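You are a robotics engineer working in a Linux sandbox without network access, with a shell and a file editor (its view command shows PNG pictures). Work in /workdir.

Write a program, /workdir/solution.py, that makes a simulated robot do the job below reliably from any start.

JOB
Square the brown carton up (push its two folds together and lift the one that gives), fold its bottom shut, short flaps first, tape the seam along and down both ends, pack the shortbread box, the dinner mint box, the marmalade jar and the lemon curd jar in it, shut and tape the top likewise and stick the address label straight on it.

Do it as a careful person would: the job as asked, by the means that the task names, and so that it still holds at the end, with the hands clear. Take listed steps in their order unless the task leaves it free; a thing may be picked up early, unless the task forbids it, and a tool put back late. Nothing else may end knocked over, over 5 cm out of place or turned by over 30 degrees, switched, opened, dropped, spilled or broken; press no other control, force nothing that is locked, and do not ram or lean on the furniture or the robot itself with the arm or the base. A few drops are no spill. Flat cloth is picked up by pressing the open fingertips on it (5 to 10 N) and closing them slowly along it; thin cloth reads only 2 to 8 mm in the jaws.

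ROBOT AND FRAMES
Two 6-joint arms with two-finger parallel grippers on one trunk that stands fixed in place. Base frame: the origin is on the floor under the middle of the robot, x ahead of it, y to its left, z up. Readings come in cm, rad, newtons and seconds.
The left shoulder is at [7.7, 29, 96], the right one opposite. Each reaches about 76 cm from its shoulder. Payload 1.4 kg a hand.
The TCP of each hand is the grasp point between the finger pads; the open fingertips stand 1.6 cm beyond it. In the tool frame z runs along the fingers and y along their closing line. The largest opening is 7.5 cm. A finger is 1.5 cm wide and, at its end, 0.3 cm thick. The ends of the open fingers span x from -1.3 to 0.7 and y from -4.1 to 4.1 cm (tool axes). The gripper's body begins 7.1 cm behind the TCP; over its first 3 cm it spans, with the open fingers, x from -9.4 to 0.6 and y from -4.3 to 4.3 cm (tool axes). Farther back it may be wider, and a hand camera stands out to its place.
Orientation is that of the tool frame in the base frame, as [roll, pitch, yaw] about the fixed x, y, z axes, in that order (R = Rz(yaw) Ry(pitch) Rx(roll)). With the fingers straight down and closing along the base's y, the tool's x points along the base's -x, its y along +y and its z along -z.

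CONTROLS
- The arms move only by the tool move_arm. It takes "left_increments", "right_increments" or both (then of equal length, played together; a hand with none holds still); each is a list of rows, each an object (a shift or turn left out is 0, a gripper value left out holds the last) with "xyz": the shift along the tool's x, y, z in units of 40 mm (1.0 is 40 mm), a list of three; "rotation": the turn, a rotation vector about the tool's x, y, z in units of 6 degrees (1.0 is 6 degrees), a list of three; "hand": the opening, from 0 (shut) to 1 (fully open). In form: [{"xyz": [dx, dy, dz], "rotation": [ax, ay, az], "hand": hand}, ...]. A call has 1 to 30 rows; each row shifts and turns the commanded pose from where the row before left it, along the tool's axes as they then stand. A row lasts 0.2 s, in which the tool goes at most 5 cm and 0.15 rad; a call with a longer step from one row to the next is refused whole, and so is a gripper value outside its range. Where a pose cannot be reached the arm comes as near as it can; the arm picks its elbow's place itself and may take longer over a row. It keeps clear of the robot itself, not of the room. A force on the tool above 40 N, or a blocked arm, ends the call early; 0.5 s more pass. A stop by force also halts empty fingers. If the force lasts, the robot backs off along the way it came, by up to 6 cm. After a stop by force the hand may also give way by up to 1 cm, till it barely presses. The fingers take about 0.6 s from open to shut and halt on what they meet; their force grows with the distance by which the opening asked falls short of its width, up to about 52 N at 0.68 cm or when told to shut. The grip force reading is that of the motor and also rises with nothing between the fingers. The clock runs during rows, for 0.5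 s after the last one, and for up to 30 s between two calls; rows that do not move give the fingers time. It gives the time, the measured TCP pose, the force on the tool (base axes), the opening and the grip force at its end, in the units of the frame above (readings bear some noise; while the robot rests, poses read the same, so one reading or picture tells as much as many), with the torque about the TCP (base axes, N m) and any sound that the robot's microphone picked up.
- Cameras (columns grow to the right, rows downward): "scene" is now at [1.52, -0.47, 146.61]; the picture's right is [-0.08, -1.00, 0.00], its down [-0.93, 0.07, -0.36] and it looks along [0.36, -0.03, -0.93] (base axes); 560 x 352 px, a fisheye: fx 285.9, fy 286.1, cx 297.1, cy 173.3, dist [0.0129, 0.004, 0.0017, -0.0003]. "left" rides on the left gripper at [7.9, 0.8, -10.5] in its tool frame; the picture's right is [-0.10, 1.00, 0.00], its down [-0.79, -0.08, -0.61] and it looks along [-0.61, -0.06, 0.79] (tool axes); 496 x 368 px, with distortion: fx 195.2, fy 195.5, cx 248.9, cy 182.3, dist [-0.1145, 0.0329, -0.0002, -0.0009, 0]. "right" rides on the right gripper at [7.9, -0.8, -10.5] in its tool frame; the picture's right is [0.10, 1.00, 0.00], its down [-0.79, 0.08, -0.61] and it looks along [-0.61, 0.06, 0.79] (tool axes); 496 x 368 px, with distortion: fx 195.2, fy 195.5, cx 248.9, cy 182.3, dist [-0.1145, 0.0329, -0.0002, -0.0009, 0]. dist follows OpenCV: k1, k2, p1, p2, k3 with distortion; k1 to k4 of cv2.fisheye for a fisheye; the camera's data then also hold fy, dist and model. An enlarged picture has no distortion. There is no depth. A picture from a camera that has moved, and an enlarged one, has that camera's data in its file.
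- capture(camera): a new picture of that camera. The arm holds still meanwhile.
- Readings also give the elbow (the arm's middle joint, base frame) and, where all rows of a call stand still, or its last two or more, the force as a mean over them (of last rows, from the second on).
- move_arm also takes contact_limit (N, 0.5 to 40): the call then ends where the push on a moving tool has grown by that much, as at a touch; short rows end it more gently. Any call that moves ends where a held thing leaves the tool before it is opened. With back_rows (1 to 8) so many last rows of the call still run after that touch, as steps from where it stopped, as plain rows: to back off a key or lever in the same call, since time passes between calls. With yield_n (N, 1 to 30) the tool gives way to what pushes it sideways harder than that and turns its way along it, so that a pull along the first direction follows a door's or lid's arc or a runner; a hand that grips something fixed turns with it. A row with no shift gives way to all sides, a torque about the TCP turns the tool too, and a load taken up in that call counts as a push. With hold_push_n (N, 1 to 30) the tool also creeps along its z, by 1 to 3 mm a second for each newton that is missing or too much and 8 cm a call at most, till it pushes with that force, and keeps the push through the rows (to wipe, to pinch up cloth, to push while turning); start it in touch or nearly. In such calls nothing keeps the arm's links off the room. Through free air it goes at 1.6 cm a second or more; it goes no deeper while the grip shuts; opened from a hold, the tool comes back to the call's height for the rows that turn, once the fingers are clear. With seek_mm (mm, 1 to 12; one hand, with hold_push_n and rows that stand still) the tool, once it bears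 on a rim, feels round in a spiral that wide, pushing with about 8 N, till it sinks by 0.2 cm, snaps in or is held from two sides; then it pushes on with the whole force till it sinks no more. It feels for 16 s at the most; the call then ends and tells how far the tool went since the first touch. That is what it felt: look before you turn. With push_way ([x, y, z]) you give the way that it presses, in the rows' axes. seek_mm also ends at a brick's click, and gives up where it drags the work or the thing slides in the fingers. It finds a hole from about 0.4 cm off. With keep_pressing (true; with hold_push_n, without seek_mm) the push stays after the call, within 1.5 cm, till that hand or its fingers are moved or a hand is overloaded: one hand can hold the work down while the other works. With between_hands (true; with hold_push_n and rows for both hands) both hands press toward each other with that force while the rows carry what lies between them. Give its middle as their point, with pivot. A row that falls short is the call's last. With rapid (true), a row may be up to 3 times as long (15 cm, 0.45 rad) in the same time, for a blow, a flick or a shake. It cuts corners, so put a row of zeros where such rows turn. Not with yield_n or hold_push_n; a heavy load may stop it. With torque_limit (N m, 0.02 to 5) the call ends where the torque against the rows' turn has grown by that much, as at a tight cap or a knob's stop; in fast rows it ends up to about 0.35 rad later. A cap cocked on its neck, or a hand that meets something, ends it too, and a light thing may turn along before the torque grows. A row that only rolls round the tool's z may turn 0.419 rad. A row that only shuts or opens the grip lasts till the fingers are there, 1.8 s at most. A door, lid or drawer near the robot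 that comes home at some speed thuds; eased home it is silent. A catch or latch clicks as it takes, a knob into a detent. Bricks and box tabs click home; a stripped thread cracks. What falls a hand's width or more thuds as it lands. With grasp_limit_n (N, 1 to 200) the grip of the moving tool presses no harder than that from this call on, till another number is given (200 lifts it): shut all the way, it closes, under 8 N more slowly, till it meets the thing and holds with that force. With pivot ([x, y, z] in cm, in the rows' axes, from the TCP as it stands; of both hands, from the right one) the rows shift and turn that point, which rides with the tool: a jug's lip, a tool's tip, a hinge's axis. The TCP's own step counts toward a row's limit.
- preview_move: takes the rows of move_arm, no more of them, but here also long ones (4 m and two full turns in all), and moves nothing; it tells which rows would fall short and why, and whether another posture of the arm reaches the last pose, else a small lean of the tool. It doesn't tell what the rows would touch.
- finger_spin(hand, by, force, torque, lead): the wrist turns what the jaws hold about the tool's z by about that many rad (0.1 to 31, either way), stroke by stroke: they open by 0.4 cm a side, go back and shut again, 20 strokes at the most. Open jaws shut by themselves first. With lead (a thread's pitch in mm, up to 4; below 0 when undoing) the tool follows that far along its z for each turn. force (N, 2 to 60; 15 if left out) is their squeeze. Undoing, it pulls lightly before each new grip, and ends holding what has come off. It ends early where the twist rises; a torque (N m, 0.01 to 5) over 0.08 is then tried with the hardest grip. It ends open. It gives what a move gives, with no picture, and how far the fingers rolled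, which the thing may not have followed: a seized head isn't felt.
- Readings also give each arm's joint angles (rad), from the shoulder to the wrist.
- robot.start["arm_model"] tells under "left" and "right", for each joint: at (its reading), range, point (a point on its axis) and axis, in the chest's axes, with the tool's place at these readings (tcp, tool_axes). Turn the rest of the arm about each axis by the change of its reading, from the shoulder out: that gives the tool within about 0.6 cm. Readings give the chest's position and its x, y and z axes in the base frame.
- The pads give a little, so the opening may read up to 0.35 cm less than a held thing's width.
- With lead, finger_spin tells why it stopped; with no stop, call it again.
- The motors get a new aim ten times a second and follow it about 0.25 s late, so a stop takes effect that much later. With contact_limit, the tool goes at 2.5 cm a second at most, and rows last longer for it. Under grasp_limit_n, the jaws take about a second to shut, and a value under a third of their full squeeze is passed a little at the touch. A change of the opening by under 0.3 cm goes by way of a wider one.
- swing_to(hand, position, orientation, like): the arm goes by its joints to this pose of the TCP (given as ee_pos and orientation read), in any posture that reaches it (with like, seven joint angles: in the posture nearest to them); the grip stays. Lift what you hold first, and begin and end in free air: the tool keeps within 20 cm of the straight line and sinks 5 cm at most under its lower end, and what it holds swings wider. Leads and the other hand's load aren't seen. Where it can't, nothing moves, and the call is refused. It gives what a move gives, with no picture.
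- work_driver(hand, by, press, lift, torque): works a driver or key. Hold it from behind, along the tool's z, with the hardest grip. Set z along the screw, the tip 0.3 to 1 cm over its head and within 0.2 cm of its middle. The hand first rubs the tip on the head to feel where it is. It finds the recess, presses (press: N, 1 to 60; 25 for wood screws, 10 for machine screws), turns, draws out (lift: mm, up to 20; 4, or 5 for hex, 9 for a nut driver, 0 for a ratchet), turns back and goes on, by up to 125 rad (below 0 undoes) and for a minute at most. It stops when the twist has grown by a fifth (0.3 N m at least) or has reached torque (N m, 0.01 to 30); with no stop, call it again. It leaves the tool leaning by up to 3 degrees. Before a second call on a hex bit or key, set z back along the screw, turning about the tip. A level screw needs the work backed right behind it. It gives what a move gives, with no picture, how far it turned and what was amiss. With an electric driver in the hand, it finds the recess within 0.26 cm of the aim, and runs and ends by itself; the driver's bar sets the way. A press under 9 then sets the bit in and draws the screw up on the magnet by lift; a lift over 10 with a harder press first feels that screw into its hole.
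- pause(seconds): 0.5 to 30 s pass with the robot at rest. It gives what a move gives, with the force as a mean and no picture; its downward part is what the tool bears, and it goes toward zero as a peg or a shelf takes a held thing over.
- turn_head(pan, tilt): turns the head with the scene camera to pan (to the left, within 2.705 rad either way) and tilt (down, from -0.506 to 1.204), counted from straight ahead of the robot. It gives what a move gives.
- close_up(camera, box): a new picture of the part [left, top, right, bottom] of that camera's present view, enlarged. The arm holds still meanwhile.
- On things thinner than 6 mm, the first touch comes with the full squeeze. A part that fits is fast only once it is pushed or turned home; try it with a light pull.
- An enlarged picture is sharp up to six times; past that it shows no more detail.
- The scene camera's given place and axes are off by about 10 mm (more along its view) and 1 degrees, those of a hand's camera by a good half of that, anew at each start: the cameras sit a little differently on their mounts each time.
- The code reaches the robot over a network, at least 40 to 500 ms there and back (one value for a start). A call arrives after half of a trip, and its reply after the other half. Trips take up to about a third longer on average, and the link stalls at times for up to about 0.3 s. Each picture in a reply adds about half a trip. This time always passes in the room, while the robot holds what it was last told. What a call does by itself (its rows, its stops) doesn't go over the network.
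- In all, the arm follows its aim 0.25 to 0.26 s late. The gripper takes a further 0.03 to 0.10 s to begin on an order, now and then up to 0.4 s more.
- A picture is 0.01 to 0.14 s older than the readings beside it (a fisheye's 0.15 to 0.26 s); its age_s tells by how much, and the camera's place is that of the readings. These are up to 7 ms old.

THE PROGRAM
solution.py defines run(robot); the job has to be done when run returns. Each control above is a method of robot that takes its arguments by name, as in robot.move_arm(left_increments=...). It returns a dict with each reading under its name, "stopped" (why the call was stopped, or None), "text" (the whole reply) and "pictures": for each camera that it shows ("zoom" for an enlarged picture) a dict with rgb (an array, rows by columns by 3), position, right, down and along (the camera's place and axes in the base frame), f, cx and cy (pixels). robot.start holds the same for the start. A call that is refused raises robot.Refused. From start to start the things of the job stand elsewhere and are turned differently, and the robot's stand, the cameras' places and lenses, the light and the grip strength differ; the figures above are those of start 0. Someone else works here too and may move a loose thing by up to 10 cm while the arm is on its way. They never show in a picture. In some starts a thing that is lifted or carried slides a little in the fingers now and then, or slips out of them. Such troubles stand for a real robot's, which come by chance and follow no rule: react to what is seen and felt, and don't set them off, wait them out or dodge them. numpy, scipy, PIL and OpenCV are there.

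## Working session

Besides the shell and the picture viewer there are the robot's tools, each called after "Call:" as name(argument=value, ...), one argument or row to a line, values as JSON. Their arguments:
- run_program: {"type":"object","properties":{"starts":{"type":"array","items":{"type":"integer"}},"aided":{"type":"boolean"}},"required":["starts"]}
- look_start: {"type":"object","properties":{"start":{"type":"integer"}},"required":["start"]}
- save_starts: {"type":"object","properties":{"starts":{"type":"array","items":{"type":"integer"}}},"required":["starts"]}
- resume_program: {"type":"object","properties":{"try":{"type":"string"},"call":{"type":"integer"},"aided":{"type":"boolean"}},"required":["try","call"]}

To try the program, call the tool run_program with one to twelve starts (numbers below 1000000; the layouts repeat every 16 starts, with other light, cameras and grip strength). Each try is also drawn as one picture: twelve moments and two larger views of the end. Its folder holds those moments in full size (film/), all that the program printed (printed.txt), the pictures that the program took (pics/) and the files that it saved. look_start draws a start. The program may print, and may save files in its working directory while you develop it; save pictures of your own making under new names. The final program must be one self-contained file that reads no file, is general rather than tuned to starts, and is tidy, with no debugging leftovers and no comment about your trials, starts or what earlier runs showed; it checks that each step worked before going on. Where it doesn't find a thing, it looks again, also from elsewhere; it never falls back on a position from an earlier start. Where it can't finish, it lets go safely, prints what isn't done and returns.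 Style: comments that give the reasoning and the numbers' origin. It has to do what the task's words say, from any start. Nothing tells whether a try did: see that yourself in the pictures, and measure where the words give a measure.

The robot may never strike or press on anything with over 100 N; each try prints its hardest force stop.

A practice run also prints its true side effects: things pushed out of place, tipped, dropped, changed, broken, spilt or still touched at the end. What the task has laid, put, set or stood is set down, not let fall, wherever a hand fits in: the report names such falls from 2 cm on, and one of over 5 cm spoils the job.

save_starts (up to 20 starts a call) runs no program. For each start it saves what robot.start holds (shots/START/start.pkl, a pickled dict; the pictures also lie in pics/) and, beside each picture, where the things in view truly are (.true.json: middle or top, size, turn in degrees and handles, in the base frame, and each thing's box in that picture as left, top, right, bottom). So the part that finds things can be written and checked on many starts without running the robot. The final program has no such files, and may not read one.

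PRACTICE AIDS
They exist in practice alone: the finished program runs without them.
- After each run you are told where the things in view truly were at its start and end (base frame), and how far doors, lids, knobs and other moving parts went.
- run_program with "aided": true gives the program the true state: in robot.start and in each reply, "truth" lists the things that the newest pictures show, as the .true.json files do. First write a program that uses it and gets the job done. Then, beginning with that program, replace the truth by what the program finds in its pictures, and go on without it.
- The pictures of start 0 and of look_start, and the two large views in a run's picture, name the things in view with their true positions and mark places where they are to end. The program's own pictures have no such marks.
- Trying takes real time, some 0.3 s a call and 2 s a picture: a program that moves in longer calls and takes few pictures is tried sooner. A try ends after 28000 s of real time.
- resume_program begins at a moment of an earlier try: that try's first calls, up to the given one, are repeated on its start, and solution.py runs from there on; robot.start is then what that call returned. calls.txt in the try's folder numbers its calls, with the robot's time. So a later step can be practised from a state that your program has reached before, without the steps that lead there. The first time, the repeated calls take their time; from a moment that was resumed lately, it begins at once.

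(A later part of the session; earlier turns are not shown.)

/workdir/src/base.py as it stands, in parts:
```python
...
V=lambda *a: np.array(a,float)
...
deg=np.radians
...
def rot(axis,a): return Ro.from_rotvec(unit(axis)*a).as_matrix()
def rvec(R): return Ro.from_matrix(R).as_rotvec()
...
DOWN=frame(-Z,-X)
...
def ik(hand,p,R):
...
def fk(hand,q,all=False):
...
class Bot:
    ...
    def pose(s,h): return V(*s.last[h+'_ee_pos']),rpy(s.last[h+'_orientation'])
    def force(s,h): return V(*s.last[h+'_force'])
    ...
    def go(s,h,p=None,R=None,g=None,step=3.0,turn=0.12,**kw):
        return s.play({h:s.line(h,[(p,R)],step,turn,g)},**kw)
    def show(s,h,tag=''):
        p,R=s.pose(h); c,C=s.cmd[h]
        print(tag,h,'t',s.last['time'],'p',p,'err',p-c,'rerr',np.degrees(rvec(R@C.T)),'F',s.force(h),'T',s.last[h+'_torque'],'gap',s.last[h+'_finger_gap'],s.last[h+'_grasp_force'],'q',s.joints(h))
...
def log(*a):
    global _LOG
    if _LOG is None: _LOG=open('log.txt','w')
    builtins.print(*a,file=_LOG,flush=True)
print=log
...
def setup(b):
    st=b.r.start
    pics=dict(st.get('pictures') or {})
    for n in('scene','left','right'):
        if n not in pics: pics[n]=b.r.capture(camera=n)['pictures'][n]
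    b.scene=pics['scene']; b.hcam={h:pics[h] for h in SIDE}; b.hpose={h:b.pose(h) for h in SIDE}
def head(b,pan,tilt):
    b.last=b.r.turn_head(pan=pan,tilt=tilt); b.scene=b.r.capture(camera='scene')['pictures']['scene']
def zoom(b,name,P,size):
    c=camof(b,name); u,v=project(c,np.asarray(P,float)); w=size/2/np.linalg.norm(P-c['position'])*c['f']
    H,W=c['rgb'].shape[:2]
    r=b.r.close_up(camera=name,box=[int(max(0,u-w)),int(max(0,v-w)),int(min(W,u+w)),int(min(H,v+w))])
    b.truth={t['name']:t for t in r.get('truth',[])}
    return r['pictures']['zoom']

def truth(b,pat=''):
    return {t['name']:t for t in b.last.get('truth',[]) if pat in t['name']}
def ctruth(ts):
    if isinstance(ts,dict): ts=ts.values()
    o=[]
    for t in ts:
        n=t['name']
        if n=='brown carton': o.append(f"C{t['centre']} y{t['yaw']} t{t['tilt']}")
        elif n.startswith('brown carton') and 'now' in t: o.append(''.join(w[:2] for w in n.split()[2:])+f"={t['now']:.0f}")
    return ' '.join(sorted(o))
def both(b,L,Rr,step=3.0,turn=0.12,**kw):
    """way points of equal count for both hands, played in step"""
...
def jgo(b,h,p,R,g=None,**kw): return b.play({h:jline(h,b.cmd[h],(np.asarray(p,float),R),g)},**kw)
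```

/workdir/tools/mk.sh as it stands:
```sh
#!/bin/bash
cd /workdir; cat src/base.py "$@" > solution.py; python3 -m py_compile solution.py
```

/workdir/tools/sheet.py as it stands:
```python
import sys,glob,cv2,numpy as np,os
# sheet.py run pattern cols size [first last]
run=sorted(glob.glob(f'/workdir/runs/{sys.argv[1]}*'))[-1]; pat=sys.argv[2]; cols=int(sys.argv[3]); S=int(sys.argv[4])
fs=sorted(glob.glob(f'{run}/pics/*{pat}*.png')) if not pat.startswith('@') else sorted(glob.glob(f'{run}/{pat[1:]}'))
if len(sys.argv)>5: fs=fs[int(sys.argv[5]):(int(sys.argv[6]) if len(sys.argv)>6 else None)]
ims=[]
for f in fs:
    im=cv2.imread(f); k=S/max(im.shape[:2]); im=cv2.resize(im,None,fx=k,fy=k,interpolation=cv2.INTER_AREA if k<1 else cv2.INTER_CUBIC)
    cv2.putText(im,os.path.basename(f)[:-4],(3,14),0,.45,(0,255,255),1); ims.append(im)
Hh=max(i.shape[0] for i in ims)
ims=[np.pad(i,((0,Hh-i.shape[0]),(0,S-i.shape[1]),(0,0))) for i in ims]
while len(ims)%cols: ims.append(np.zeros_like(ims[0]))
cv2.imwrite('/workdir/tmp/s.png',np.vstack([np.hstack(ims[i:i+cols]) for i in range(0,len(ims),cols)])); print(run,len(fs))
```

View /workdir/tmp/s.png

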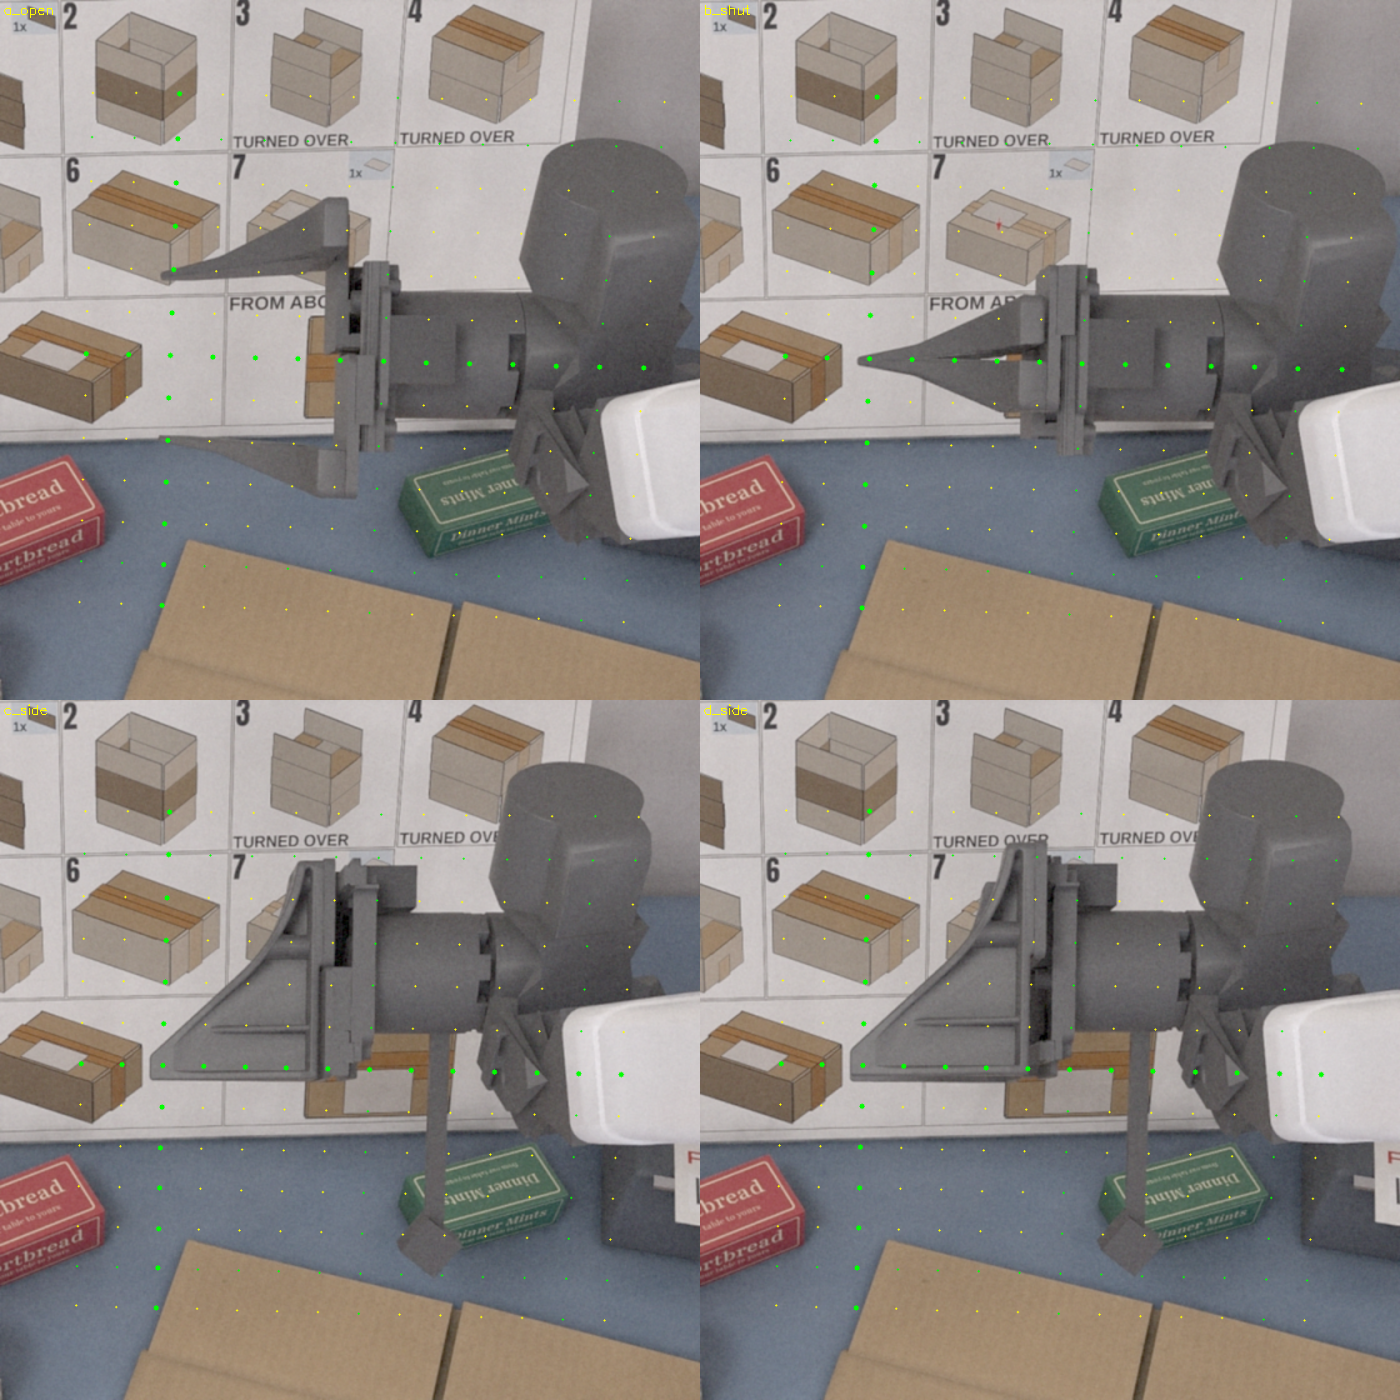

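```bash
cd /workdir; cat > exp/e5.py <<'E'
def run(robot):
    b=Bot(robot); setup(b)
    head(b,0,1.0)
    O=V(40,0,74)
    RL=rot(X,deg(-15))@DOWN; RR=rot(X,deg(20))@DOWN
    tip=lambda p,R,y=0: p-R@V(0,y,1.6)
    jgo(b,'left',V(32,20,98),DOWN,g=0)
    both(b,[(tip(O+V(0,13.8,9),RL),RL,0),(tip(O+V(0,13.8,-.2),RL),RL,0)],[(tip(O+V(0,-30.8,9),RR),RR,0),(tip(O+V(0,-30.8,-.2),RR),RR,0)])
    b.show('left');b.show('right')
    zoom(b,'scene',O+V(0,-8,5),60); print(ctruth(b.truth),b.truth.get('red tape gun'))
    both(b,[(tip(O+V(0,10.5,-.2),RL),RL,0)],[(tip(O+V(0,-26,0),RR),RR,0)],step=1)
    b.show('left');b.show('right'); print(ctruth(truth(b)))
    for a in [5,12,20,30,45,60,75,90,100]:
        r=14.5 if a<30 else 15
        p=O+V(0,-12-r*np.cos(deg(a)),r*np.sin(deg(a)))
        R=rot(X,deg(20+max(0,a-30)*.4))@DOWN
        RL=rot(X,deg(-15-max(0,a-30)*.3))@DOWN
        both(b,[(tip(O+V(0,10.5,-.2),RL),RL,0)],[(tip(p,R),R)],step=1.5)
        b.show('left');b.show('right'); print(a,ctruth(truth(b)))
        if a in(12,45,90): zoom(b,'scene',O+V(0,-8,5),60); print(ctruth(b.truth))
    for a in [85,70,55,40]:
        p=O+V(0,-12-16*np.cos(deg(a)),16*np.sin(deg(a)))
        b.go('right',tip(p,R),R,step=1.5)
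        b.show('right'); print(a,ctruth(truth(b)))
    zoom(b,'scene',O+V(0,-8,5),60); print(ctruth(b.truth))
E
tools/mk.sh exp/e5.py; python3 tools/dry.py 6
```

```text
dry ok 25 s 17 calls
```

Call:
run_program(
  starts=[6],
  aided=true,
)

```text
start 6: the program ran to its end; ended at 24 s after 23 calls; force stops 0; side effects: gift carton is still touched; gift carton right is still touched; gift curd is still touched; picture: runs/008_start6/film.png
truly, at the start (base frame, cm): brown carton middle [42.5, 0.0, 74.2], turned -90.0 degrees; shortbread box middle [60.8, 22.1, 75.8], turned -116.0 degrees; brown carton inside top [38.0, 0.0, 82.8], turned -90.0 degrees; dinner mint box middle [62.2, 9.3, 75.5], turned -116.0 degrees; marmalade jar middle [32.8, 25.0, 77.0], turned 98.0 degrees; lemon curd jar middle [50.6, 20.5, 77.0], turned 170.0 degrees; address label middle [63.5, -23.5, 81.5], turned -90.0 degrees; brown carton back bottom flap middle [33.1, -17.0, 75.2], turned to 0.0 degrees (shut 90.0, open 0.0); brown carton front bottom flap middle [33.1, 0.0, 74.2], turned to 0.0 degrees (shut 90.0, open 0.0); brown carton back wall middle [42.5, -17.0, 75.2], turned to 178.0 degrees (shut 90.0, open 0.0); brown carton left bottom flap middle [33.5, 3.5, 74.9], turned to 0.0 degrees (shut 90.0, open 0.0); brown carton left wall middle [42.5, 3.5, 74.9], turned to 2.0 degrees (shut 90.0, open 0.0); microwave timer dial middle [53.0, 46.6, 100.7], turned to 0.0 degrees (shut 0.0, open 300.0); brown carton back top flap middle [51.9, -17.0, 75.2], turned to 0.0 degrees (shut 90.0, open 0.0); microwave power dial middle [53.0, 46.6, 110.4], turned to 180.0 degrees (shut 0.0, open 180.0); brown carton front top flap middle [51.9, 0.0, 74.2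], turned to 0.0 degrees (shut 90.0, open 0.0)
truly, at the end (base frame, cm): brown carton middle [43.5, 2.1, 77.1], turned -93.0 degrees; shortbread box middle [61.0, 22.5, 75.8], turned -118.0 degrees; brown carton inside top [39.4, 4.2, 85.7], turned -93.0 degrees; dinner mint box middle [62.2, 9.3, 75.5], turned -116.0 degrees; marmalade jar middle [32.8, 25.0, 77.0], turned 98.0 degrees; lemon curd jar middle [51.7, 22.3, 77.1], turned 172.0 degrees; address label middle [63.5, -23.5, 81.5], turned -90.0 degrees; brown carton left wall middle [43.7, 5.6, 77.0], turned to 2.1 degrees (shut 90.0, open 0.0); brown carton right wall middle [42.4, -17.9, 81.8], turned to 2.1 degrees (shut 90.0, open 0.0); brown carton left bottom flap middle [34.8, 6.2, 77.3], turned to 0.0 degrees (shut 90.0, open 0.0); brown carton right bottom flap middle [33.4, -17.3, 82.0], turned to -0.0 degrees (shut 90.0, open 0.0); brown carton back wall middle [42.6, -14.3, 81.7], turned to 177.9 degrees (shut 90.0, open 0.0); brown carton front bottom flap middle [34.1, 2.7, 77.4], turned to 0.0 degrees (shut 90.0, open 0.0); brown carton left top flap middle [52.7, 5.1, 76.7], turned to 0.0 degrees (shut 90.0, open 0.0); brown carton back bottom flap middle [33.2, -13.7, 82.0], turned to 0.0 degrees (shut 90.0, open 0.0); brown carton back top flap middle [51.9, -14.9, 81.4], turned to 0.0 degrees (shut 90.0, open 0.0)
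truly, parts that move: brown carton back bottom flap turns from 90 (shut) to 0 (open) degrees: 0 at the start, 0 to 0 on the way, 0 at the end; brown carton front bottom flap turns from 90 (shut) to 0 (open) degrees: 0 at the start, 0 to 0 on the way, 0 at the end; brown carton back wall turns from 90 (shut) to 0 (open) degrees: 178 at the start, 177.9 to 178 on the way, 177.9 at the end; brown carton left bottom flap turns from 90 (shut) to 0 (open) degrees: 0 at the start, 0 to 0 on the way, 0 at the end; brown carton left wall turns from 90 (shut) to 0 (open) degrees: 2 at the start, 2 to 2.1 on the way, 2.1 at the end; microwave timer dial turns from 0 (shut) to 300 (open) degrees: 0 at the start, 0 to 0 on the way, 0 at the end; brown carton back top flap turns from 90 (shut) to 0 (open) degrees: 0 at the start, 0 to 0 on the way, 0 at the end; microwave power dial turns from 0 (shut) to 180 (open) degrees: 180 at the start, 180 to 180 on the way, 180 at the end
```

```bash
cd /workdir; cut -c1-135 runs/008*/log.txt; python3 tools/sheet.py 008 zoom 3 400
```

```text
 left t 7.1 p [40.06 14.27 75.61] err [0.06 0.06 0.26] rerr [ 0.3  -0.17 -0.09] F [-2.2 -0.1  1.2] T [0.04, 0.03, 0.01] gap 0.0 35.8 q 
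 right t 7.1 p [ 40.27 -31.44  75.65] err [ 0.27 -0.09  0.35] rerr [-0.2  -0.23 -0.09] F [-0.1 -0.1  5.8] T [-0.03, 0.03, 0.0] gap 0.0 
C[42.5, 0.0, 74.2] y-90.0 t0 babofl=0 batofl=0 bawa=178 frbofl=0 frtofl=0 lebofl=0 letofl=0 lewa=2 {'name': 'red tape gun', 'centre': [
 left t 8.8 p [40.   12.36 75.61] err [0.   1.45 0.26] rerr [2.07 0.4  0.2 ] F [-1.9  5.3  2.6] T [-0.05, -0.03, -0.04] gap 0.0 35.7 q 
 right t 8.8 p [ 40.52 -28.87  75.7 ] err [ 0.52 -2.32  0.2 ] rerr [-3.53 -0.78 -0.8 ] F [ 1.2 -8.5  1.2] T [0.08, -0.14, 0.02] gap 0.0
C[42.5, 0.3, 74.2] y-90.0 t0 babofl=0 batofl=0 bawa=178 frbofl=0 frtofl=0 lebofl=0 letofl=0 lewa=2
 left t 9.6 p [39.98 12.38 75.62] err [-0.02  1.47  0.27] rerr [2.07 0.4  0.2 ] F [-1.5  4.8  4. ] T [-0.06, -0.04, -0.04] gap 0.0 35.7
 right t 9.6 p [ 40.24 -28.9   76.21] err [ 0.24 -1.91 -0.56] rerr [-3.81 -0.5  -0.51] F [ 4.  -4.7 -2.8] T [0.01, -0.01, -0.04] gap 0.
5 C[42.5, 0.3, 74.3] y-90.0 t1 babofl=0 batofl=0 bawa=178 frbofl=0 frtofl=0 lebofl=0 letofl=0 lewa=2
 left t 10.6 p [39.99 12.38 75.62] err [-0.01  1.47  0.27] rerr [2.07 0.4  0.2 ] F [-1.8  5.4  4.1] T [-0.06, -0.04, -0.03] gap 0.0 35.
 right t 10.6 p [ 40.15 -28.82  77.79] err [ 0.15 -2.09 -0.73] rerr [-3.87 -0.56 -0.45] F [ 0.8 -6.5 -1.2] T [0.06, -0.03, -0.04] gap 0
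12 C[42.4, 0.3, 74.8] y-90.0 t3 babofl=0 batofl=0 bawa=178 frbofl=0 frtofl=0 lebofl=0 letofl=0 lewa=2
C[42.4, 0.3, 74.8] y-90.0 t3 babofl=0 batofl=0 bawa=178 frbofl=0 frtofl=0 lebofl=0 letofl=0 lewa=2
 left t 11.7 p [39.99 12.38 75.61] err [-0.01  1.47  0.26] rerr [2.07 0.4  0.2 ] F [-1.6  4.3  2.9] T [-0.04, -0.05, -0.03] gap 0.0 35.
 right t 11.7 p [ 40.25 -28.66  79.73] err [ 0.25 -2.49 -0.73] rerr [-4.5  -0.79 -0.41] F [ 0.  -6.4 -0.9] T [0.03, -0.05, -0.06] gap 0
20 C[42.5, 0.4, 75.3] y-90.0 t5 babofl=0 batofl=0 bawa=178 frbofl=0 frtofl=0 lebofl=0 letofl=0 lewa=2
 left t 12.7 p [39.99 12.38 75.61] err [-0.01  1.47  0.26] rerr [2.19 0.4  0.2 ] F [-1.1  3.7  2.2] T [-0.07, -0.1, -0.04] gap 0.0 35.3
 right t 12.7 p [ 40.48 -28.23  82.3 ] err [ 0.48 -2.69 -0.7 ] rerr [-5.07 -1.18 -0.55] F [ 5.4 -8.6 -1.3] T [0.06, 0.02, 0.03] gap 0.0
30 C[42.5, 0.5, 76.1] y-90.0 t9 babofl=0 batofl=0 bawa=178 frbofl=0 frtofl=0 lebofl=0 letofl=0 lewa=2
 left t 13.9 p [40.   12.57 75.61] err [0.   1.54 0.3 ] rerr [3.19 0.58 0.19] F [1.  3.8 4.2] T [0.04, -0.03, -0.04] gap 0.0 35.2 q [0.
 right t 13.9 p [ 40.69 -27.53  85.05] err [ 0.69 -4.22 -0.99] rerr [-9.7  -1.62 -0.63] F [ 0.8 -9.4 -0.4] T [-0.2, -0.03, -0.09] gap 0
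45 C[42.6, 0.7, 76.9] y-89.0 t13 babofl=0 batofl=0 bawa=178 frbofl=0 frtofl=0 lebofl=0 letofl=0 lewa=2
C[42.6, 0.7, 76.9] y-89.0 t13 babofl=0 batofl=0 bawa=178 frbofl=0 frtofl=0 lebofl=0 letofl=0 lewa=2
 left t 15.2 p [40.03 13.05 75.59] err [0.03 1.9  0.33] rerr [3.28 0.41 0.31] F [2.5 5.4 3.2] T [-0.01, 0.03, -0.04] gap 0.0 34.8 q [0.
 right t 15.2 p [ 41.23 -26.5   86.84] err [ 1.23 -6.15 -1.51] rerr [-13.7   -2.99  -1.09] F [ -1.9 -13.9   2. ] T [-0.35, -0.1, 0.09] 
60 C[42.8, 1.3, 77.5] y-89.0 t16 babofl=0 batofl=0 bawa=178 frbofl=0 frtofl=-0 lebofl=0 letofl=0 lewa=2
 left t 16.4 p [40.09 13.75 75.5 ] err [0.09 2.49 0.29] rerr [ 5.43  0.1  -0.33] F [-2.2  7.9  8.3] T [0.5, -0.69, -0.1] gap 0.0 35.3 q
 right t 16.4 p [ 42.15 -25.28  88.12] err [ 2.15 -8.41 -1.63] rerr [-18.67  -5.7   -2.6 ] F [  2.4 -21.1   4.6] T [-0.31, 0.03, 0.1] g
75 C[43.1, 2.1, 77.9] y-87.0 t18 babofl=0 batofl=0 bawa=178 frbofl=0 frtofl=-0 lebofl=0 letofl=0 lewa=2
 left t 17.6 p [40.42 15.23 75.47] err [0.42 3.86 0.33] rerr [ 8.73 -0.83 -0.32] F [-1.  11.1 12.4] T [0.99, -1.01, -0.05] gap 0.0 35.5
 right t 17.6 p [ 44.87 -23.45  88.12] err [  4.87 -10.34  -2.03] rerr [-22.42 -11.15  -6.37] F [  1.3 -24.    7.6] T [-0.72, 0.03, -0.
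90 C[44.2, 3.8, 77.9] y-83.0 t18 babofl=0 batofl=0 bawa=178 frbofl=0 frtofl=-0 lebofl=0 letofl=0 lewa=2
C[44.2, 3.8, 77.9] y-83.0 t18 babofl=0 batofl=0 bawa=178 frbofl=0 frtofl=-0 lebofl=0 letofl=0 lewa=2
 left t 18.7 p [40.48 15.83 75.45] err [0.48 4.39 0.36] rerr [10.81 -1.52 -0.18] F [-3.2 10.6 14.2] T [1.57, -1.18, -0.14] gap 0.0 35.2
 right t 18.7 p [ 48.44 -21.96  88.6 ] err [  8.44 -11.38  -1.24] rerr [-23.28 -18.6  -10.8 ] F [  5.7 -27.1   9. ] T [-0.68, 0.01, -0.
100 C[45.5, 4.9, 78.1] y-78.0 t19 babofl=0 batofl=0 bawa=178 frbofl=0 frtofl=-0 lebofl=0 letofl=0 lewa=2
 right t 19.9 p [ 45.11 -22.64  89.33] err [ 5.11 -8.06 -1.68] rerr [-18.42 -13.17  -5.44] F [  0.8 -21.7   5.9] T [-0.31, -0.17, -0.03
85 C[44.4, 4.6, 78.3] y-83.0 t20 babofl=0 batofl=0 bawa=178 frbofl=0 frtofl=-0 lebofl=0 letofl=0 lewa=2
 right t 21.1 p [ 41.52 -23.48  88.45] err [ 1.52 -4.82 -1.66] rerr [-12.43  -4.55  -1.68] F [ -4.5 -10.2   3.2] T [-0.34, -0.05, -0.18
70 C[43.3, 4.3, 78.1] y-89.0 t18 babofl=0 batofl=0 bawa=178 frbofl=0 frtofl=-0 lebofl=0 letofl=0 lewa=2
 right t 22.3 p [ 40.11 -24.7   87.15] err [ 0.11 -2.33 -1.03] rerr [-6.71 -1.11  0.26] F [-5.2 -3.1  0.9] T [-0.25, -0.01, -0.05] gap 
55 C[43.2, 3.5, 77.7] y-92.0 t16 babofl=0 batofl=0 bawa=178 frbofl=0 frtofl=-0 lebofl=0 letofl=0 lewa=2
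 right t 23.4 p [ 39.9  -26.72  84.59] err [-0.1  -1.27 -0.77] rerr [-4.48 -0.14  0.77] F [-2.5 -1.6  0.5] T [-0.19, 0.02, -0.02] gap 0
40 C[43.5, 2.1, 77.1] y-93.0 t12 babofl=0 batofl=0 bawa=178 frbofl=0 frtofl=0 lebofl=0 letofl=0 lewa=2
C[43.5, 2.1, 77.1] y-93.0 t12 babofl=0 batofl=0 bawa=178 frbofl=0 frtofl=0 lebofl=0 letofl=0 lewa=2
/workdir/runs/008_start6 5
```

View /workdir/tmp/s.png

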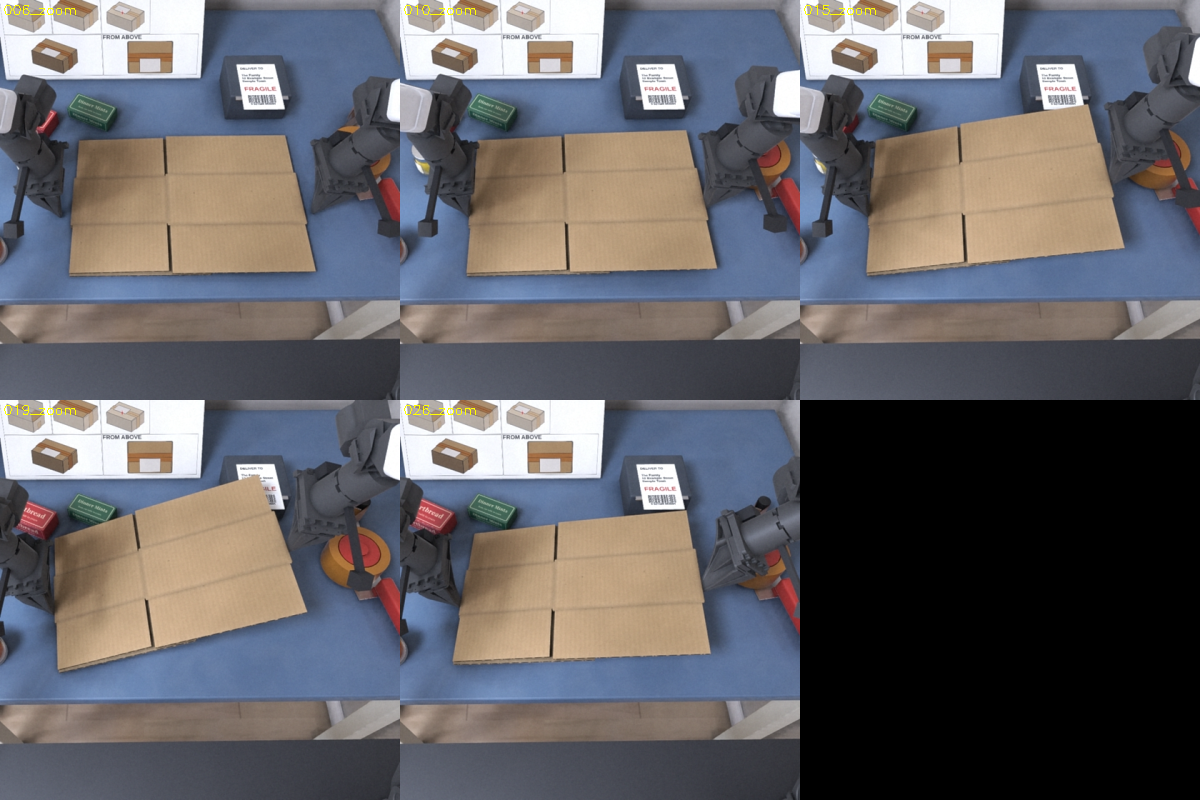

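```bash
cd /workdir; cat >> src/base.py <<'E'
def jac(h,q):
    p,R=fk(h,q); J=np.zeros((6,6))
    for i in range(6):
        d=np.zeros(6); d[i]=1e-5; p2,R2=fk(h,q+d); J[:3,i]=(p2-p)/1e-5/100; J[3:,i]=rvec(R2@R.T)/1e-5
    return J
KP=V(80,80,80,10,10,10)
def push(h,p,R,F,at=None,T=(0,0,0)):
    """commanded pose that holds the tool at p,R while it exerts F (at tool point at) and T"""
    q=ik(h,p,R); F=np.asarray(F,float); T=np.asarray(T,float)
    if at is not None: T=T+np.cross(R@np.asarray(at,float)/100,F)
    return fk(h,q+jac(h,q).T@np.r_[F,T]/KP)
E
python3 - <<'E'
import sys,re; sys.path.insert(0,'src')
from base import *
import builtins
D=[]
for f in ['runs/008_start6/log.txt','runs/006_start6/log.txt']:
  for l in open(f):
    m=re.match(r'.*?(left|right) t .* p \[(.*?)\] err \[(.*?)\] rerr \[(.*?)\] F \[(.*?)\] T \[(.*?)\].* q \[(.*?)\]',l)
    if not m: continue
    h=m[1]; p,e,re_,F,T,q=[np.array(g.replace(',',' ').split(),float) for g in m.groups()[1:]]
    J=jac(h,q); dq=np.linalg.solve(J,np.r_[e/100,np.radians(re_)]); D.append((dq,J.T@np.r_[F,T]))
dq=np.array([d[0] for d in D]);tau=np.array([d[1] for d in D])
for i in range(6):
    k=(tau[:,i]@dq[:,i])/(dq[:,i]@dq[:,i]); builtins.print(i,k,np.abs(tau[:,i]).max(),np.std(tau[:,i]-k*dq[:,i]))
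E
grep -h 'red tape' runs/008*/log.txt | cut -c90-
```

```text
0 89.71247814354471 12.06170892916001 0.6140010631920091
1 70.20444845203701 4.771356142932495 0.9664866253303865
2 69.81722018685852 4.161112298583988 1.0685555702143874
3 6.621799195307136 1.7848693660691022 0.6921054520175152
4 10.337759175017425 4.344991955544991 0.24184070994754672
5 10.906598772219382 1.103387612334117 0.0779016042943139
=0 lewa=2 {'name': 'red tape gun', 'centre': [46.4, -41.6, 76.9], 'size': [30.7, 12.5, 5.8], 'yaw': 10.0, 'tilt': 0, 'foot_top_z': [74.0, 79.8], 'handles': [[37.5, -44.9, 76.9]]}
```

```bash
cd /workdir; cat > exp/e6.py <<'E'
def run(robot):
    b=Bot(robot); setup(b)
    head(b,0,1.0)
    O=V(41,0,74); TIP=V(0,0,1.3)
    RL=rot(X,deg(-10))@DOWN; RR=rot(X,deg(10))@DOWN
    tip=lambda p,R,y=0: p-R@V(0,y,1.6)
    jgo(b,'left',V(32,20,98),DOWN,g=0)
    both(b,[(tip(O+V(0,13.4,9),RL),RL,0),(tip(O+V(0,13.4,-.1),RL),RL,0)],[(tip(O+V(0,-30.4,9),RR),RR,0),(tip(O+V(0,-30.4,-.1),RR),RR,0)])
    def sq(F,zl=0,zr=0):
        L=push('left',tip(O+V(0,12.4,zl),RL),RL,(0,-F,0),TIP); R=push('right',tip(O+V(0,-29.4,zr),RR),RR,(0,F,0),TIP)
        ok=both(b,[L],[R],step=1.5)
        t=truth(b)
        print(F,zl,zr,'L',b.pose('left')[0],b.force('left'),'R',b.pose('right')[0],b.force('right'),[(k[13:],v['centre'],v.get('now')) for k,v in t.items() if k.endswith(('wall','carton'))])
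        return ok
    for F in [3,8,14,20,26,32,36]: 
        if not sq(F): break
    zoom(b,'scene',O+V(0,-8,5),60)
    sq(30,0,1);sq(30,0,2);sq(30,0,0);sq(30,1,0);sq(30,2,0);sq(30,2,2)
    zoom(b,'scene',O+V(0,-8,5),60)
E
tools/mk.sh exp/e6.py; python3 tools/dry.py 6
```

```text
dry ok 22 s 16 calls
```

Call:
run_program(
  starts=[6],
  aided=true,
)

```text
start 6: the program ran to its end; ended at 25 s after 19 calls; force stops 0; side effects: none; picture: runs/009_start6/film.png
truly, at the start (base frame, cm): brown carton middle [42.5, 0.0, 74.2], turned -90.0 degrees; shortbread box middle [60.8, 22.1, 75.8], turned -116.0 degrees; brown carton inside top [38.0, 0.0, 82.8], turned -90.0 degrees; dinner mint box middle [62.2, 9.3, 75.5], turned -116.0 degrees; marmalade jar middle [32.8, 25.0, 77.0], turned 98.0 degrees; lemon curd jar middle [50.6, 20.5, 77.0], turned 170.0 degrees; address label middle [63.5, -23.5, 81.5], turned -90.0 degrees; brown carton back bottom flap middle [33.1, -17.0, 75.2], turned to 0.0 degrees (shut 90.0, open 0.0); brown carton front bottom flap middle [33.1, 0.0, 74.2], turned to 0.0 degrees (shut 90.0, open 0.0); brown carton back wall middle [42.5, -17.0, 75.2], turned to 178.0 degrees (shut 90.0, open 0.0); brown carton left bottom flap middle [33.5, 3.5, 74.9], turned to 0.0 degrees (shut 90.0, open 0.0); brown carton left wall middle [42.5, 3.5, 74.9], turned to 2.0 degrees (shut 90.0, open 0.0); microwave timer dial middle [53.0, 46.6, 100.7], turned to 0.0 degrees (shut 0.0, open 300.0); brown carton back top flap middle [51.9, -17.0, 75.2], turned to 0.0 degrees (shut 90.0, open 0.0); microwave power dial middle [53.0, 46.6, 110.4], turned to 180.0 degrees (shut 0.0, open 180.0); brown carton front top flap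 middle [51.9, 0.0, 74.2], turned to 0.0 degrees (shut 90.0, open 0.0)
truly, at the end (base frame, cm): brown carton middle [42.7, -2.6, 74.2], turned -89.0 degrees; shortbread box middle [60.8, 22.1, 75.8], turned -116.0 degrees; brown carton inside top [38.2, -2.6, 82.8], turned -89.0 degrees; dinner mint box middle [62.2, 9.3, 75.5], turned -116.0 degrees; marmalade jar middle [32.8, 25.0, 77.0], turned 98.0 degrees; lemon curd jar middle [50.6, 20.5, 77.0], turned 170.0 degrees; address label middle [63.5, -23.5, 81.5], turned -90.0 degrees; brown carton back wall middle [42.9, -19.5, 75.2], turned to 178.0 degrees (shut 90.0, open 0.0); brown carton back bottom flap middle [33.5, -19.7, 75.2], turned to 0.1 degrees (shut 90.0, open 0.0); brown carton left wall middle [42.6, 1.0, 74.9], turned to 2.0 degrees (shut 90.0, open 0.0); brown carton left bottom flap middle [33.6, 0.8, 74.9], turned to 0.0 degrees (shut 90.0, open 0.0); brown carton front bottom flap middle [33.3, -2.7, 74.2], turned to 0.1 degrees (shut 90.0, open 0.0); brown carton left top flap middle [51.6, 1.1, 74.9], turned to 0.0 degrees (shut 90.0, open 0.0); brown carton front top flap middle [52.1, -2.4, 74.2], turned to 0.2 degrees (shut 90.0, open 0.0); brown carton back top flap middle [52.3, -19.4, 75.2], turned to 0.1 degrees (shut 90.0, open 0.0); red tape gun middle [46.4, -41.6, 76.9], turned 10.0 degrees
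truly, parts that move: brown carton back bottom flap turns from 90 (shut) to 0 (open) degrees: 0 at the start, 0 to 0.1 on the way, 0.1 at the end; brown carton front bottom flap turns from 90 (shut) to 0 (open) degrees: 0 at the start, 0 to 0.1 on the way, 0.1 at the end; brown carton back wall turns from 90 (shut) to 0 (open) degrees: 178 at the start, 178 to 178 on the way, 178 at the end; brown carton left bottom flap turns from 90 (shut) to 0 (open) degrees: 0 at the start, 0 to 0 on the way, 0 at the end; brown carton left wall turns from 90 (shut) to 0 (open) degrees: 2 at the start, 2 to 2 on the way, 2 at the end; microwave timer dial turns from 0 (shut) to 300 (open) degrees: 0 at the start, 0 to 0 on the way, 0 at the end; brown carton back top flap turns from 90 (shut) to 0 (open) degrees: 0 at the start, 0 to 0.1 on the way, 0.1 at the end; microwave power dial turns from 0 (shut) to 180 (open) degrees: 180 at the start, 180 to 180 on the way, 180 at the end
```

```bash
cd /workdir; cat runs/009*/log.txt; python3 tools/sheet.py 009 zoom 2 500
```

```text
3 0 0 L [41.05 12.06 75.95] [-5.2  4.9  0.8] R [ 41.17 -29.21  75.7 ] [ 4.6 -4.1 -0.4] [('', [42.5, 0.0, 74.2], None), ('left wall', [42.5, 3.5, 74.9], 2.0), ('back wall', [42.5, -17.0, 75.2], 178.0)]
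8 0 0 L [41.09 11.88 76.01] [-3.3  8.6  2. ] R [ 41.06 -29.03  75.7 ] [ 1.4 -8.2  1.1] [('', [42.5, 0.0, 74.2], None), ('left wall', [42.5, 3.5, 74.9], 2.0), ('back wall', [42.5, -17.0, 75.2], 178.0)]
14 0 0 L [41.07 11.74 76.11] [ 4.8 10.9 -0.7] R [ 40.99 -28.83  75.72] [ -3.6 -12.2   0.2] [('', [42.5, 0.1, 74.2], None), ('left wall', [42.5, 3.6, 74.9], 2.0), ('back wall', [42.5, -16.9, 75.2], 178.0)]
20 0 0 L [41.03 11.55 76.04] [-2.1 18.3  2. ] R [ 40.96 -28.68  75.76] [  0.5 -18.6  -1. ] [('', [42.5, 0.1, 74.2], None), ('left wall', [42.5, 3.6, 74.9], 2.0), ('back wall', [42.5, -16.9, 75.2], 178.0)]
26 0 0 L [41.09 11.38 76.13] [ 4.6 20.7 -0.5] R [ 41.   -28.54  75.78] [  2.4 -24.2  -0.1] [('', [42.5, 0.1, 74.2], None), ('left wall', [42.5, 3.6, 74.9], 2.0), ('back wall', [42.6, -16.9, 75.2], 178.0)]
32 0 0 L [41.05 11.17 76.13] [-7.  30.4  2. ] R [ 41.01 -28.3   75.79] [  1.4 -30.6   0.6] [('', [42.5, 0.1, 74.2], None), ('left wall', [42.5, 3.6, 74.9], 2.0), ('back wall', [42.6, -16.9, 75.2], 178.0)]
STOP stopped in row 1 (right hand): the arm was blocked (hand on something outside); the commanded pose is now the measured one []
36 0 0 L [40.47 12.78 75.79] [-0.7 -0.4  0.4] R [ 41.36 -29.79  75.64] [ 0.3 -2.4  2.5] [('', [42.4, 0.1, 74.2], None), ('left wall', [42.4, 3.6, 74.9], 2.0), ('back wall', [42.6, -16.9, 75.2], 178.0)]
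STOP stopped in row 11 (right hand): the arm was blocked (hand on something outside); the commanded pose is now the measured one []
30 0 1 L [40.3  12.83 75.8 ] [-0.5  0.9  0.6] R [ 41.22 -29.95  76.64] [-0.7 -1.   1.3] [('', [42.5, 0.1, 74.2], None), ('left wall', [42.5, 3.6, 74.9], 2.0), ('back wall', [42.6, -16.9, 75.2], 178.0)]
30 0 2 L [42.49 -2.53 83.73] [-5.9  1.8  1.5] R [ 38.87 -15.7   82.66] [ 2.1 -0.5 -0.4] [('', [42.7, -2.6, 74.2], None), ('back wall', [42.9, -19.5, 75.2], 178.0), ('left wall', [42.6, 1.0, 74.9], 2.0)]
30 0 0 L [42.44 -2.57 83.76] [-1.   0.3  0. ] R [ 39.08 -15.59  81.04] [-1.6  0.8  1.9] [('', [42.7, -2.6, 74.2], None), ('back wall', [42.9, -19.5, 75.2], 178.0), ('left wall', [42.6, 1.0, 74.9], 2.0)]
30 1 0 L [42.25 -2.47 84.13] [ 1.2 -0.7 -1.8] R [ 38.97 -15.53  81.04] [-0.2 -0.4  0.7] [('', [42.7, -2.6, 74.2], None), ('back wall', [42.9, -19.5, 75.2], 178.0), ('left wall', [42.6, 1.0, 74.9], 2.0)]
30 2 0 L [42.16 -2.36 85.22] [-6.4  3.1 -0.4] R [ 38.97 -15.53  81.04] [-0.4  0.   0.7] [('', [42.7, -2.6, 74.2], None), ('back wall', [42.9, -19.5, 75.2], 178.0), ('left wall', [42.6, 1.0, 74.9], 2.0)]
30 2 2 L [42.1  -2.41 85.28] [ 0.4  1.2 -0.8] R [ 38.67 -15.63  82.54] [ 0.8  0.1 -1.3] [('', [42.7, -2.6, 74.2], None), ('back wall', [42.9, -19.5, 75.2], 178.0), ('left wall', [42.6, 1.0, 74.9], 2.0)]
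/workdir/runs/009_start6 2
```

```bash
cd /workdir; cat > exp/e7.py <<'E'
def run(robot):
    b=Bot(robot); setup(b)
    head(b,0,1.0)
    O=V(41.5,-5,74); TIP=V(0,0,1.5)
    RL=rot(X,deg(-10))@DOWN; RR=rot(X,deg(10))@DOWN
    tip=lambda p,R,y=0: p-R@V(0,y,1.6)
    tz=lambda h:(b.pose(h)[0]+b.pose(h)[1]@V(0,0,1.6))
    jgo(b,'left',V(32,20,98),DOWN,g=0)
    both(b,[(tip(O+V(0,17.4,9),RL),RL,0),(tip(O+V(0,17.4,1),RL),RL,0)],[(tip(O+V(0,-30.4,9),RR),RR,0),(tip(O+V(0,-30.4,0),RR),RR,0),])
    b.go('right',tip(O+V(0,-26.2,0),RR),step=1)
    O[1]=truth(b)['brown carton left wall']['centre'][1]-3.5; print(O)
    RL=rot(X,deg(-28))@DOWN; RR=rot(X,deg(28))@DOWN
    both(b,[(tip(O+V(0,13.2,1),RL),RL,0),(tip(O+V(0,13.2,-.8),RL),RL,0)],[(tip(O+V(0,-30.2,1),RR),RR,0),(tip(O+V(0,-30.2,-.8),RR),RR,0),])
    z0=[tz('left')[2]-74,tz('right')[2]-74]; print('table',z0)
    def sq(F,zl,zr,back=0):
        L=push('left',tip(O+V(0,12.2+back,zl+z0[0]),RL),RL,(0,-F,0),TIP); R=push('right',tip(O+V(0,-29.2-back,zr+z0[1]),RR),RR,(0,F,0),TIP)
        ok=both(b,[L],[R],step=3)
        t=truth(b)
        print(F,zl,zr,'L',tz('left')-V(0,0,74+z0[0]),b.force('left'),'R',tz('right')-V(0,0,74+z0[1]),b.force('right'),[(k[13:],v['centre'],v.get('now')) for k,v in t.items() if k.endswith(('t wall','carton'))])
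        return ok,t['brown carton left wall']['now']
    for zl,zr in [(.3,.9),(.0,.6),(.15,.75),(.45,1.0),(.3,.6),(0,.9)]:
        sq(0,zl,zr,.8); sq(5,zl,zr)
        ok,a=sq(26,zl,zr)
        if not ok: break
        ok,a=sq(26,zl,zr+1.2)
        if a>2.5:
            sq(20,zl,zr+3);sq(10,zl,zr+3);sq(0,zl,zr+3,1);break
        sq(5,zl,zr)
    zoom(b,'scene',O+V(0,-8,5),60)
E
tools/mk.sh exp/e7.py; python3 -m py_compile solution.py
```

```text
(no output)
```

Call:
run_program(
  starts=[13],
  aided=true,
)

```text
start 13: the program ran to its end; ended at 19 s after 14 calls; force stops 0; side effects: none; picture: runs/010_start13/film.png
truly, at the start (base frame, cm): brown carton middle [42.5, -5.0, 74.2], turned -90.0 degrees; shortbread box middle [48.6, 15.2, 75.8], turned 42.0 degrees; brown carton inside top [38.0, -5.0, 82.8], turned -90.0 degrees; dinner mint box middle [65.8, -5.0, 75.5], turned -11.0 degrees; marmalade jar middle [62.7, 18.8, 77.0], turned 77.0 degrees; lemon curd jar middle [41.0, 27.8, 77.0], turned -74.0 degrees; address label middle [63.5, -28.5, 81.5], turned -90.0 degrees; brown carton front bottom flap middle [33.1, -5.0, 74.2], turned to 0.0 degrees (shut 90.0, open 0.0); brown carton back bottom flap middle [33.1, -22.0, 75.2], turned to 0.0 degrees (shut 90.0, open 0.0); brown carton left bottom flap middle [33.5, -1.5, 74.9], turned to 0.0 degrees (shut 90.0, open 0.0); brown carton back wall middle [42.5, -22.0, 75.2], turned to 178.0 degrees (shut 90.0, open 0.0); brown carton left wall middle [42.5, -1.5, 74.9], turned to 2.0 degrees (shut 90.0, open 0.0); microwave timer dial middle [53.0, 41.7, 100.7], turned to 0.0 degrees (shut 0.0, open 300.0); microwave power dial middle [53.0, 41.7, 110.4], turned to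 180.0 degrees (shut 0.0, open 180.0); brown carton front top flap middle [51.9, -5.0, 74.2], turned to 0.0 degrees (shut 90.0, open 0.0); brown carton back top flap middle [51.9, -22.0, 75.2], turned to 0.0 degrees (shut 90.0, open 0.0)
truly, at the end (base frame, cm): brown carton middle [42.6, -3.0, 74.2], turned -90.0 degrees; shortbread box middle [52.8, 23.7, 75.8], turned 42.0 degrees; brown carton inside top [38.1, -3.0, 82.8], turned -90.0 degrees; dinner mint box middle [65.8, -5.0, 75.5], turned -11.0 degrees; marmalade jar middle [62.7, 18.8, 77.0], turned 77.0 degrees; lemon curd jar middle [41.0, 27.8, 77.0], turned -74.0 degrees; address label middle [63.5, -28.5, 81.5], turned -90.0 degrees; brown carton left wall middle [42.6, 0.5, 74.9], turned to 2.0 degrees (shut 90.0, open 0.0); brown carton right wall middle [42.5, -23.6, 74.5], turned to 2.0 degrees (shut 90.0, open 0.0); brown carton left bottom flap middle [33.6, 0.5, 74.9], turned to -0.0 degrees (shut 90.0, open 0.0); brown carton right bottom flap middle [33.5, -23.5, 74.5], turned to 0.2 degrees (shut 90.0, open 0.0); brown carton back wall middle [42.5, -20.0, 75.2], turned to 178.0 degrees (shut 90.0, open 0.0); red tape gun middle [46.4, -46.6, 76.9], turned 10.0 degrees; brown carton left top flap middle [51.6, 0.4, 74.9], turned to 0.1 degrees (shut 90.0, open 0.0); brown carton front bottom flap middle [33.2, -3.0, 74.2], turned to 0.4 degrees (shut 90.0, open 0.0); brown carton back bottom flap middle [33.2, -20.0, 75.2], turned to 0.1 degrees (shut 90.0, open 0.0)
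truly, parts that move: brown carton front bottom flap turns from 90 (shut) to 0 (open) degrees: 0 at the start, 0 to 0.4 on the way, 0.4 at the end; brown carton back bottom flap turns from 90 (shut) to 0 (open) degrees: 0 at the start, 0 to 0.1 on the way, 0.1 at the end; brown carton left bottom flap turns from 90 (shut) to 0 (open) degrees: 0 at the start, 0 to 0 on the way, -0 at the end; brown carton back wall turns from 90 (shut) to 0 (open) degrees: 178 at the start, 166.6 to 178 on the way, 178 at the end; brown carton left wall turns from 90 (shut) to 0 (open) degrees: 2 at the start, 2 to 13.4 on the way, 2 at the end; microwave timer dial turns from 0 (shut) to 300 (open) degrees: 0 at the start, 0 to 0 on the way, 0 at the end; microwave power dial turns from 0 (shut) to 180 (open) degrees: 180 at the start, 180 to 180 on the way, 180 at the end; brown carton front top flap turns from 90 (shut) to 0 (open) degrees: 0 at the start, 0 to 0.2 on the way, 0.2 at the end
```

```bash
cd /workdir; cat runs/010*/log.txt; python3 tools/sheet.py 010 zoom 2 500
```

```text
[41.5 -2.8 74. ]
table [np.float64(-0.30500292164227005), np.float64(0.0035064016833388223)]
0 0.3 0.9 L [41.43 10.25  0.03] [ 4.2 -0.5 -0.1] R [ 41.24 -32.83   0.49] [ 3.1 -1.4 -1.1] [('', [42.7, -2.6, 74.2], None), ('left wall', [42.7, 1.0, 74.9], 2.0)]
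5 0.3 0.9 L [41.36  9.22  0.5 ] [-1.5  6.   0.2] R [ 41.39 -31.68   0.9 ] [ 4.3 -6.9 -1.4] [('', [42.7, -2.8, 74.3], None), ('left wall', [42.8, 0.7, 75.0], 2.0)]
26 0.3 0.9 L [41.2   8.7   0.74] [-0.6 25.7 -1.1] R [ 41.29 -30.99   1.16] [  0.1 -24.8  -1.2] [('', [42.7, -2.8, 74.3], None), ('left wall', [42.7, 0.7, 75.1], 2.2)]
26 0.3 2.1 L [41.2   8.74  0.7 ] [ 0.5 24.4 -0.7] R [ 41.16 -31.01   2.22] [  1.  -25.5  -1.5] [('', [42.7, -2.9, 74.3], None), ('left wall', [42.7, 0.7, 75.6], 5.7)]
20 0.3 3.9 L [41.26  8.75  0.65] [-0.4 18.4 -1.5] R [ 40.74 -31.07   4.14] [  1.2 -19.   -1.3] [('', [42.5, -3.0, 74.3], None), ('left wall', [42.6, 0.7, 76.7], 13.1)]
10 0.3 3.9 L [41.45  9.    0.65] [ 2.8  7.5 -2.7] R [ 40.86 -31.36   4.11] [-4.8 -6.3  1.2] [('', [42.7, -3.0, 74.4], None), ('left wall', [42.7, 0.7, 76.8], 13.4)]
0 0.3 3.9 L [41.32 10.18  0.2 ] [ 7.  -0.4 -2.8] R [ 41.52 -33.01   3.98] [ 6.2 -3.  -1.4] [('', [42.6, -3.0, 74.2], None), ('left wall', [42.6, 0.5, 74.9], 2.0)]
/workdir/runs/010_start13 1
```

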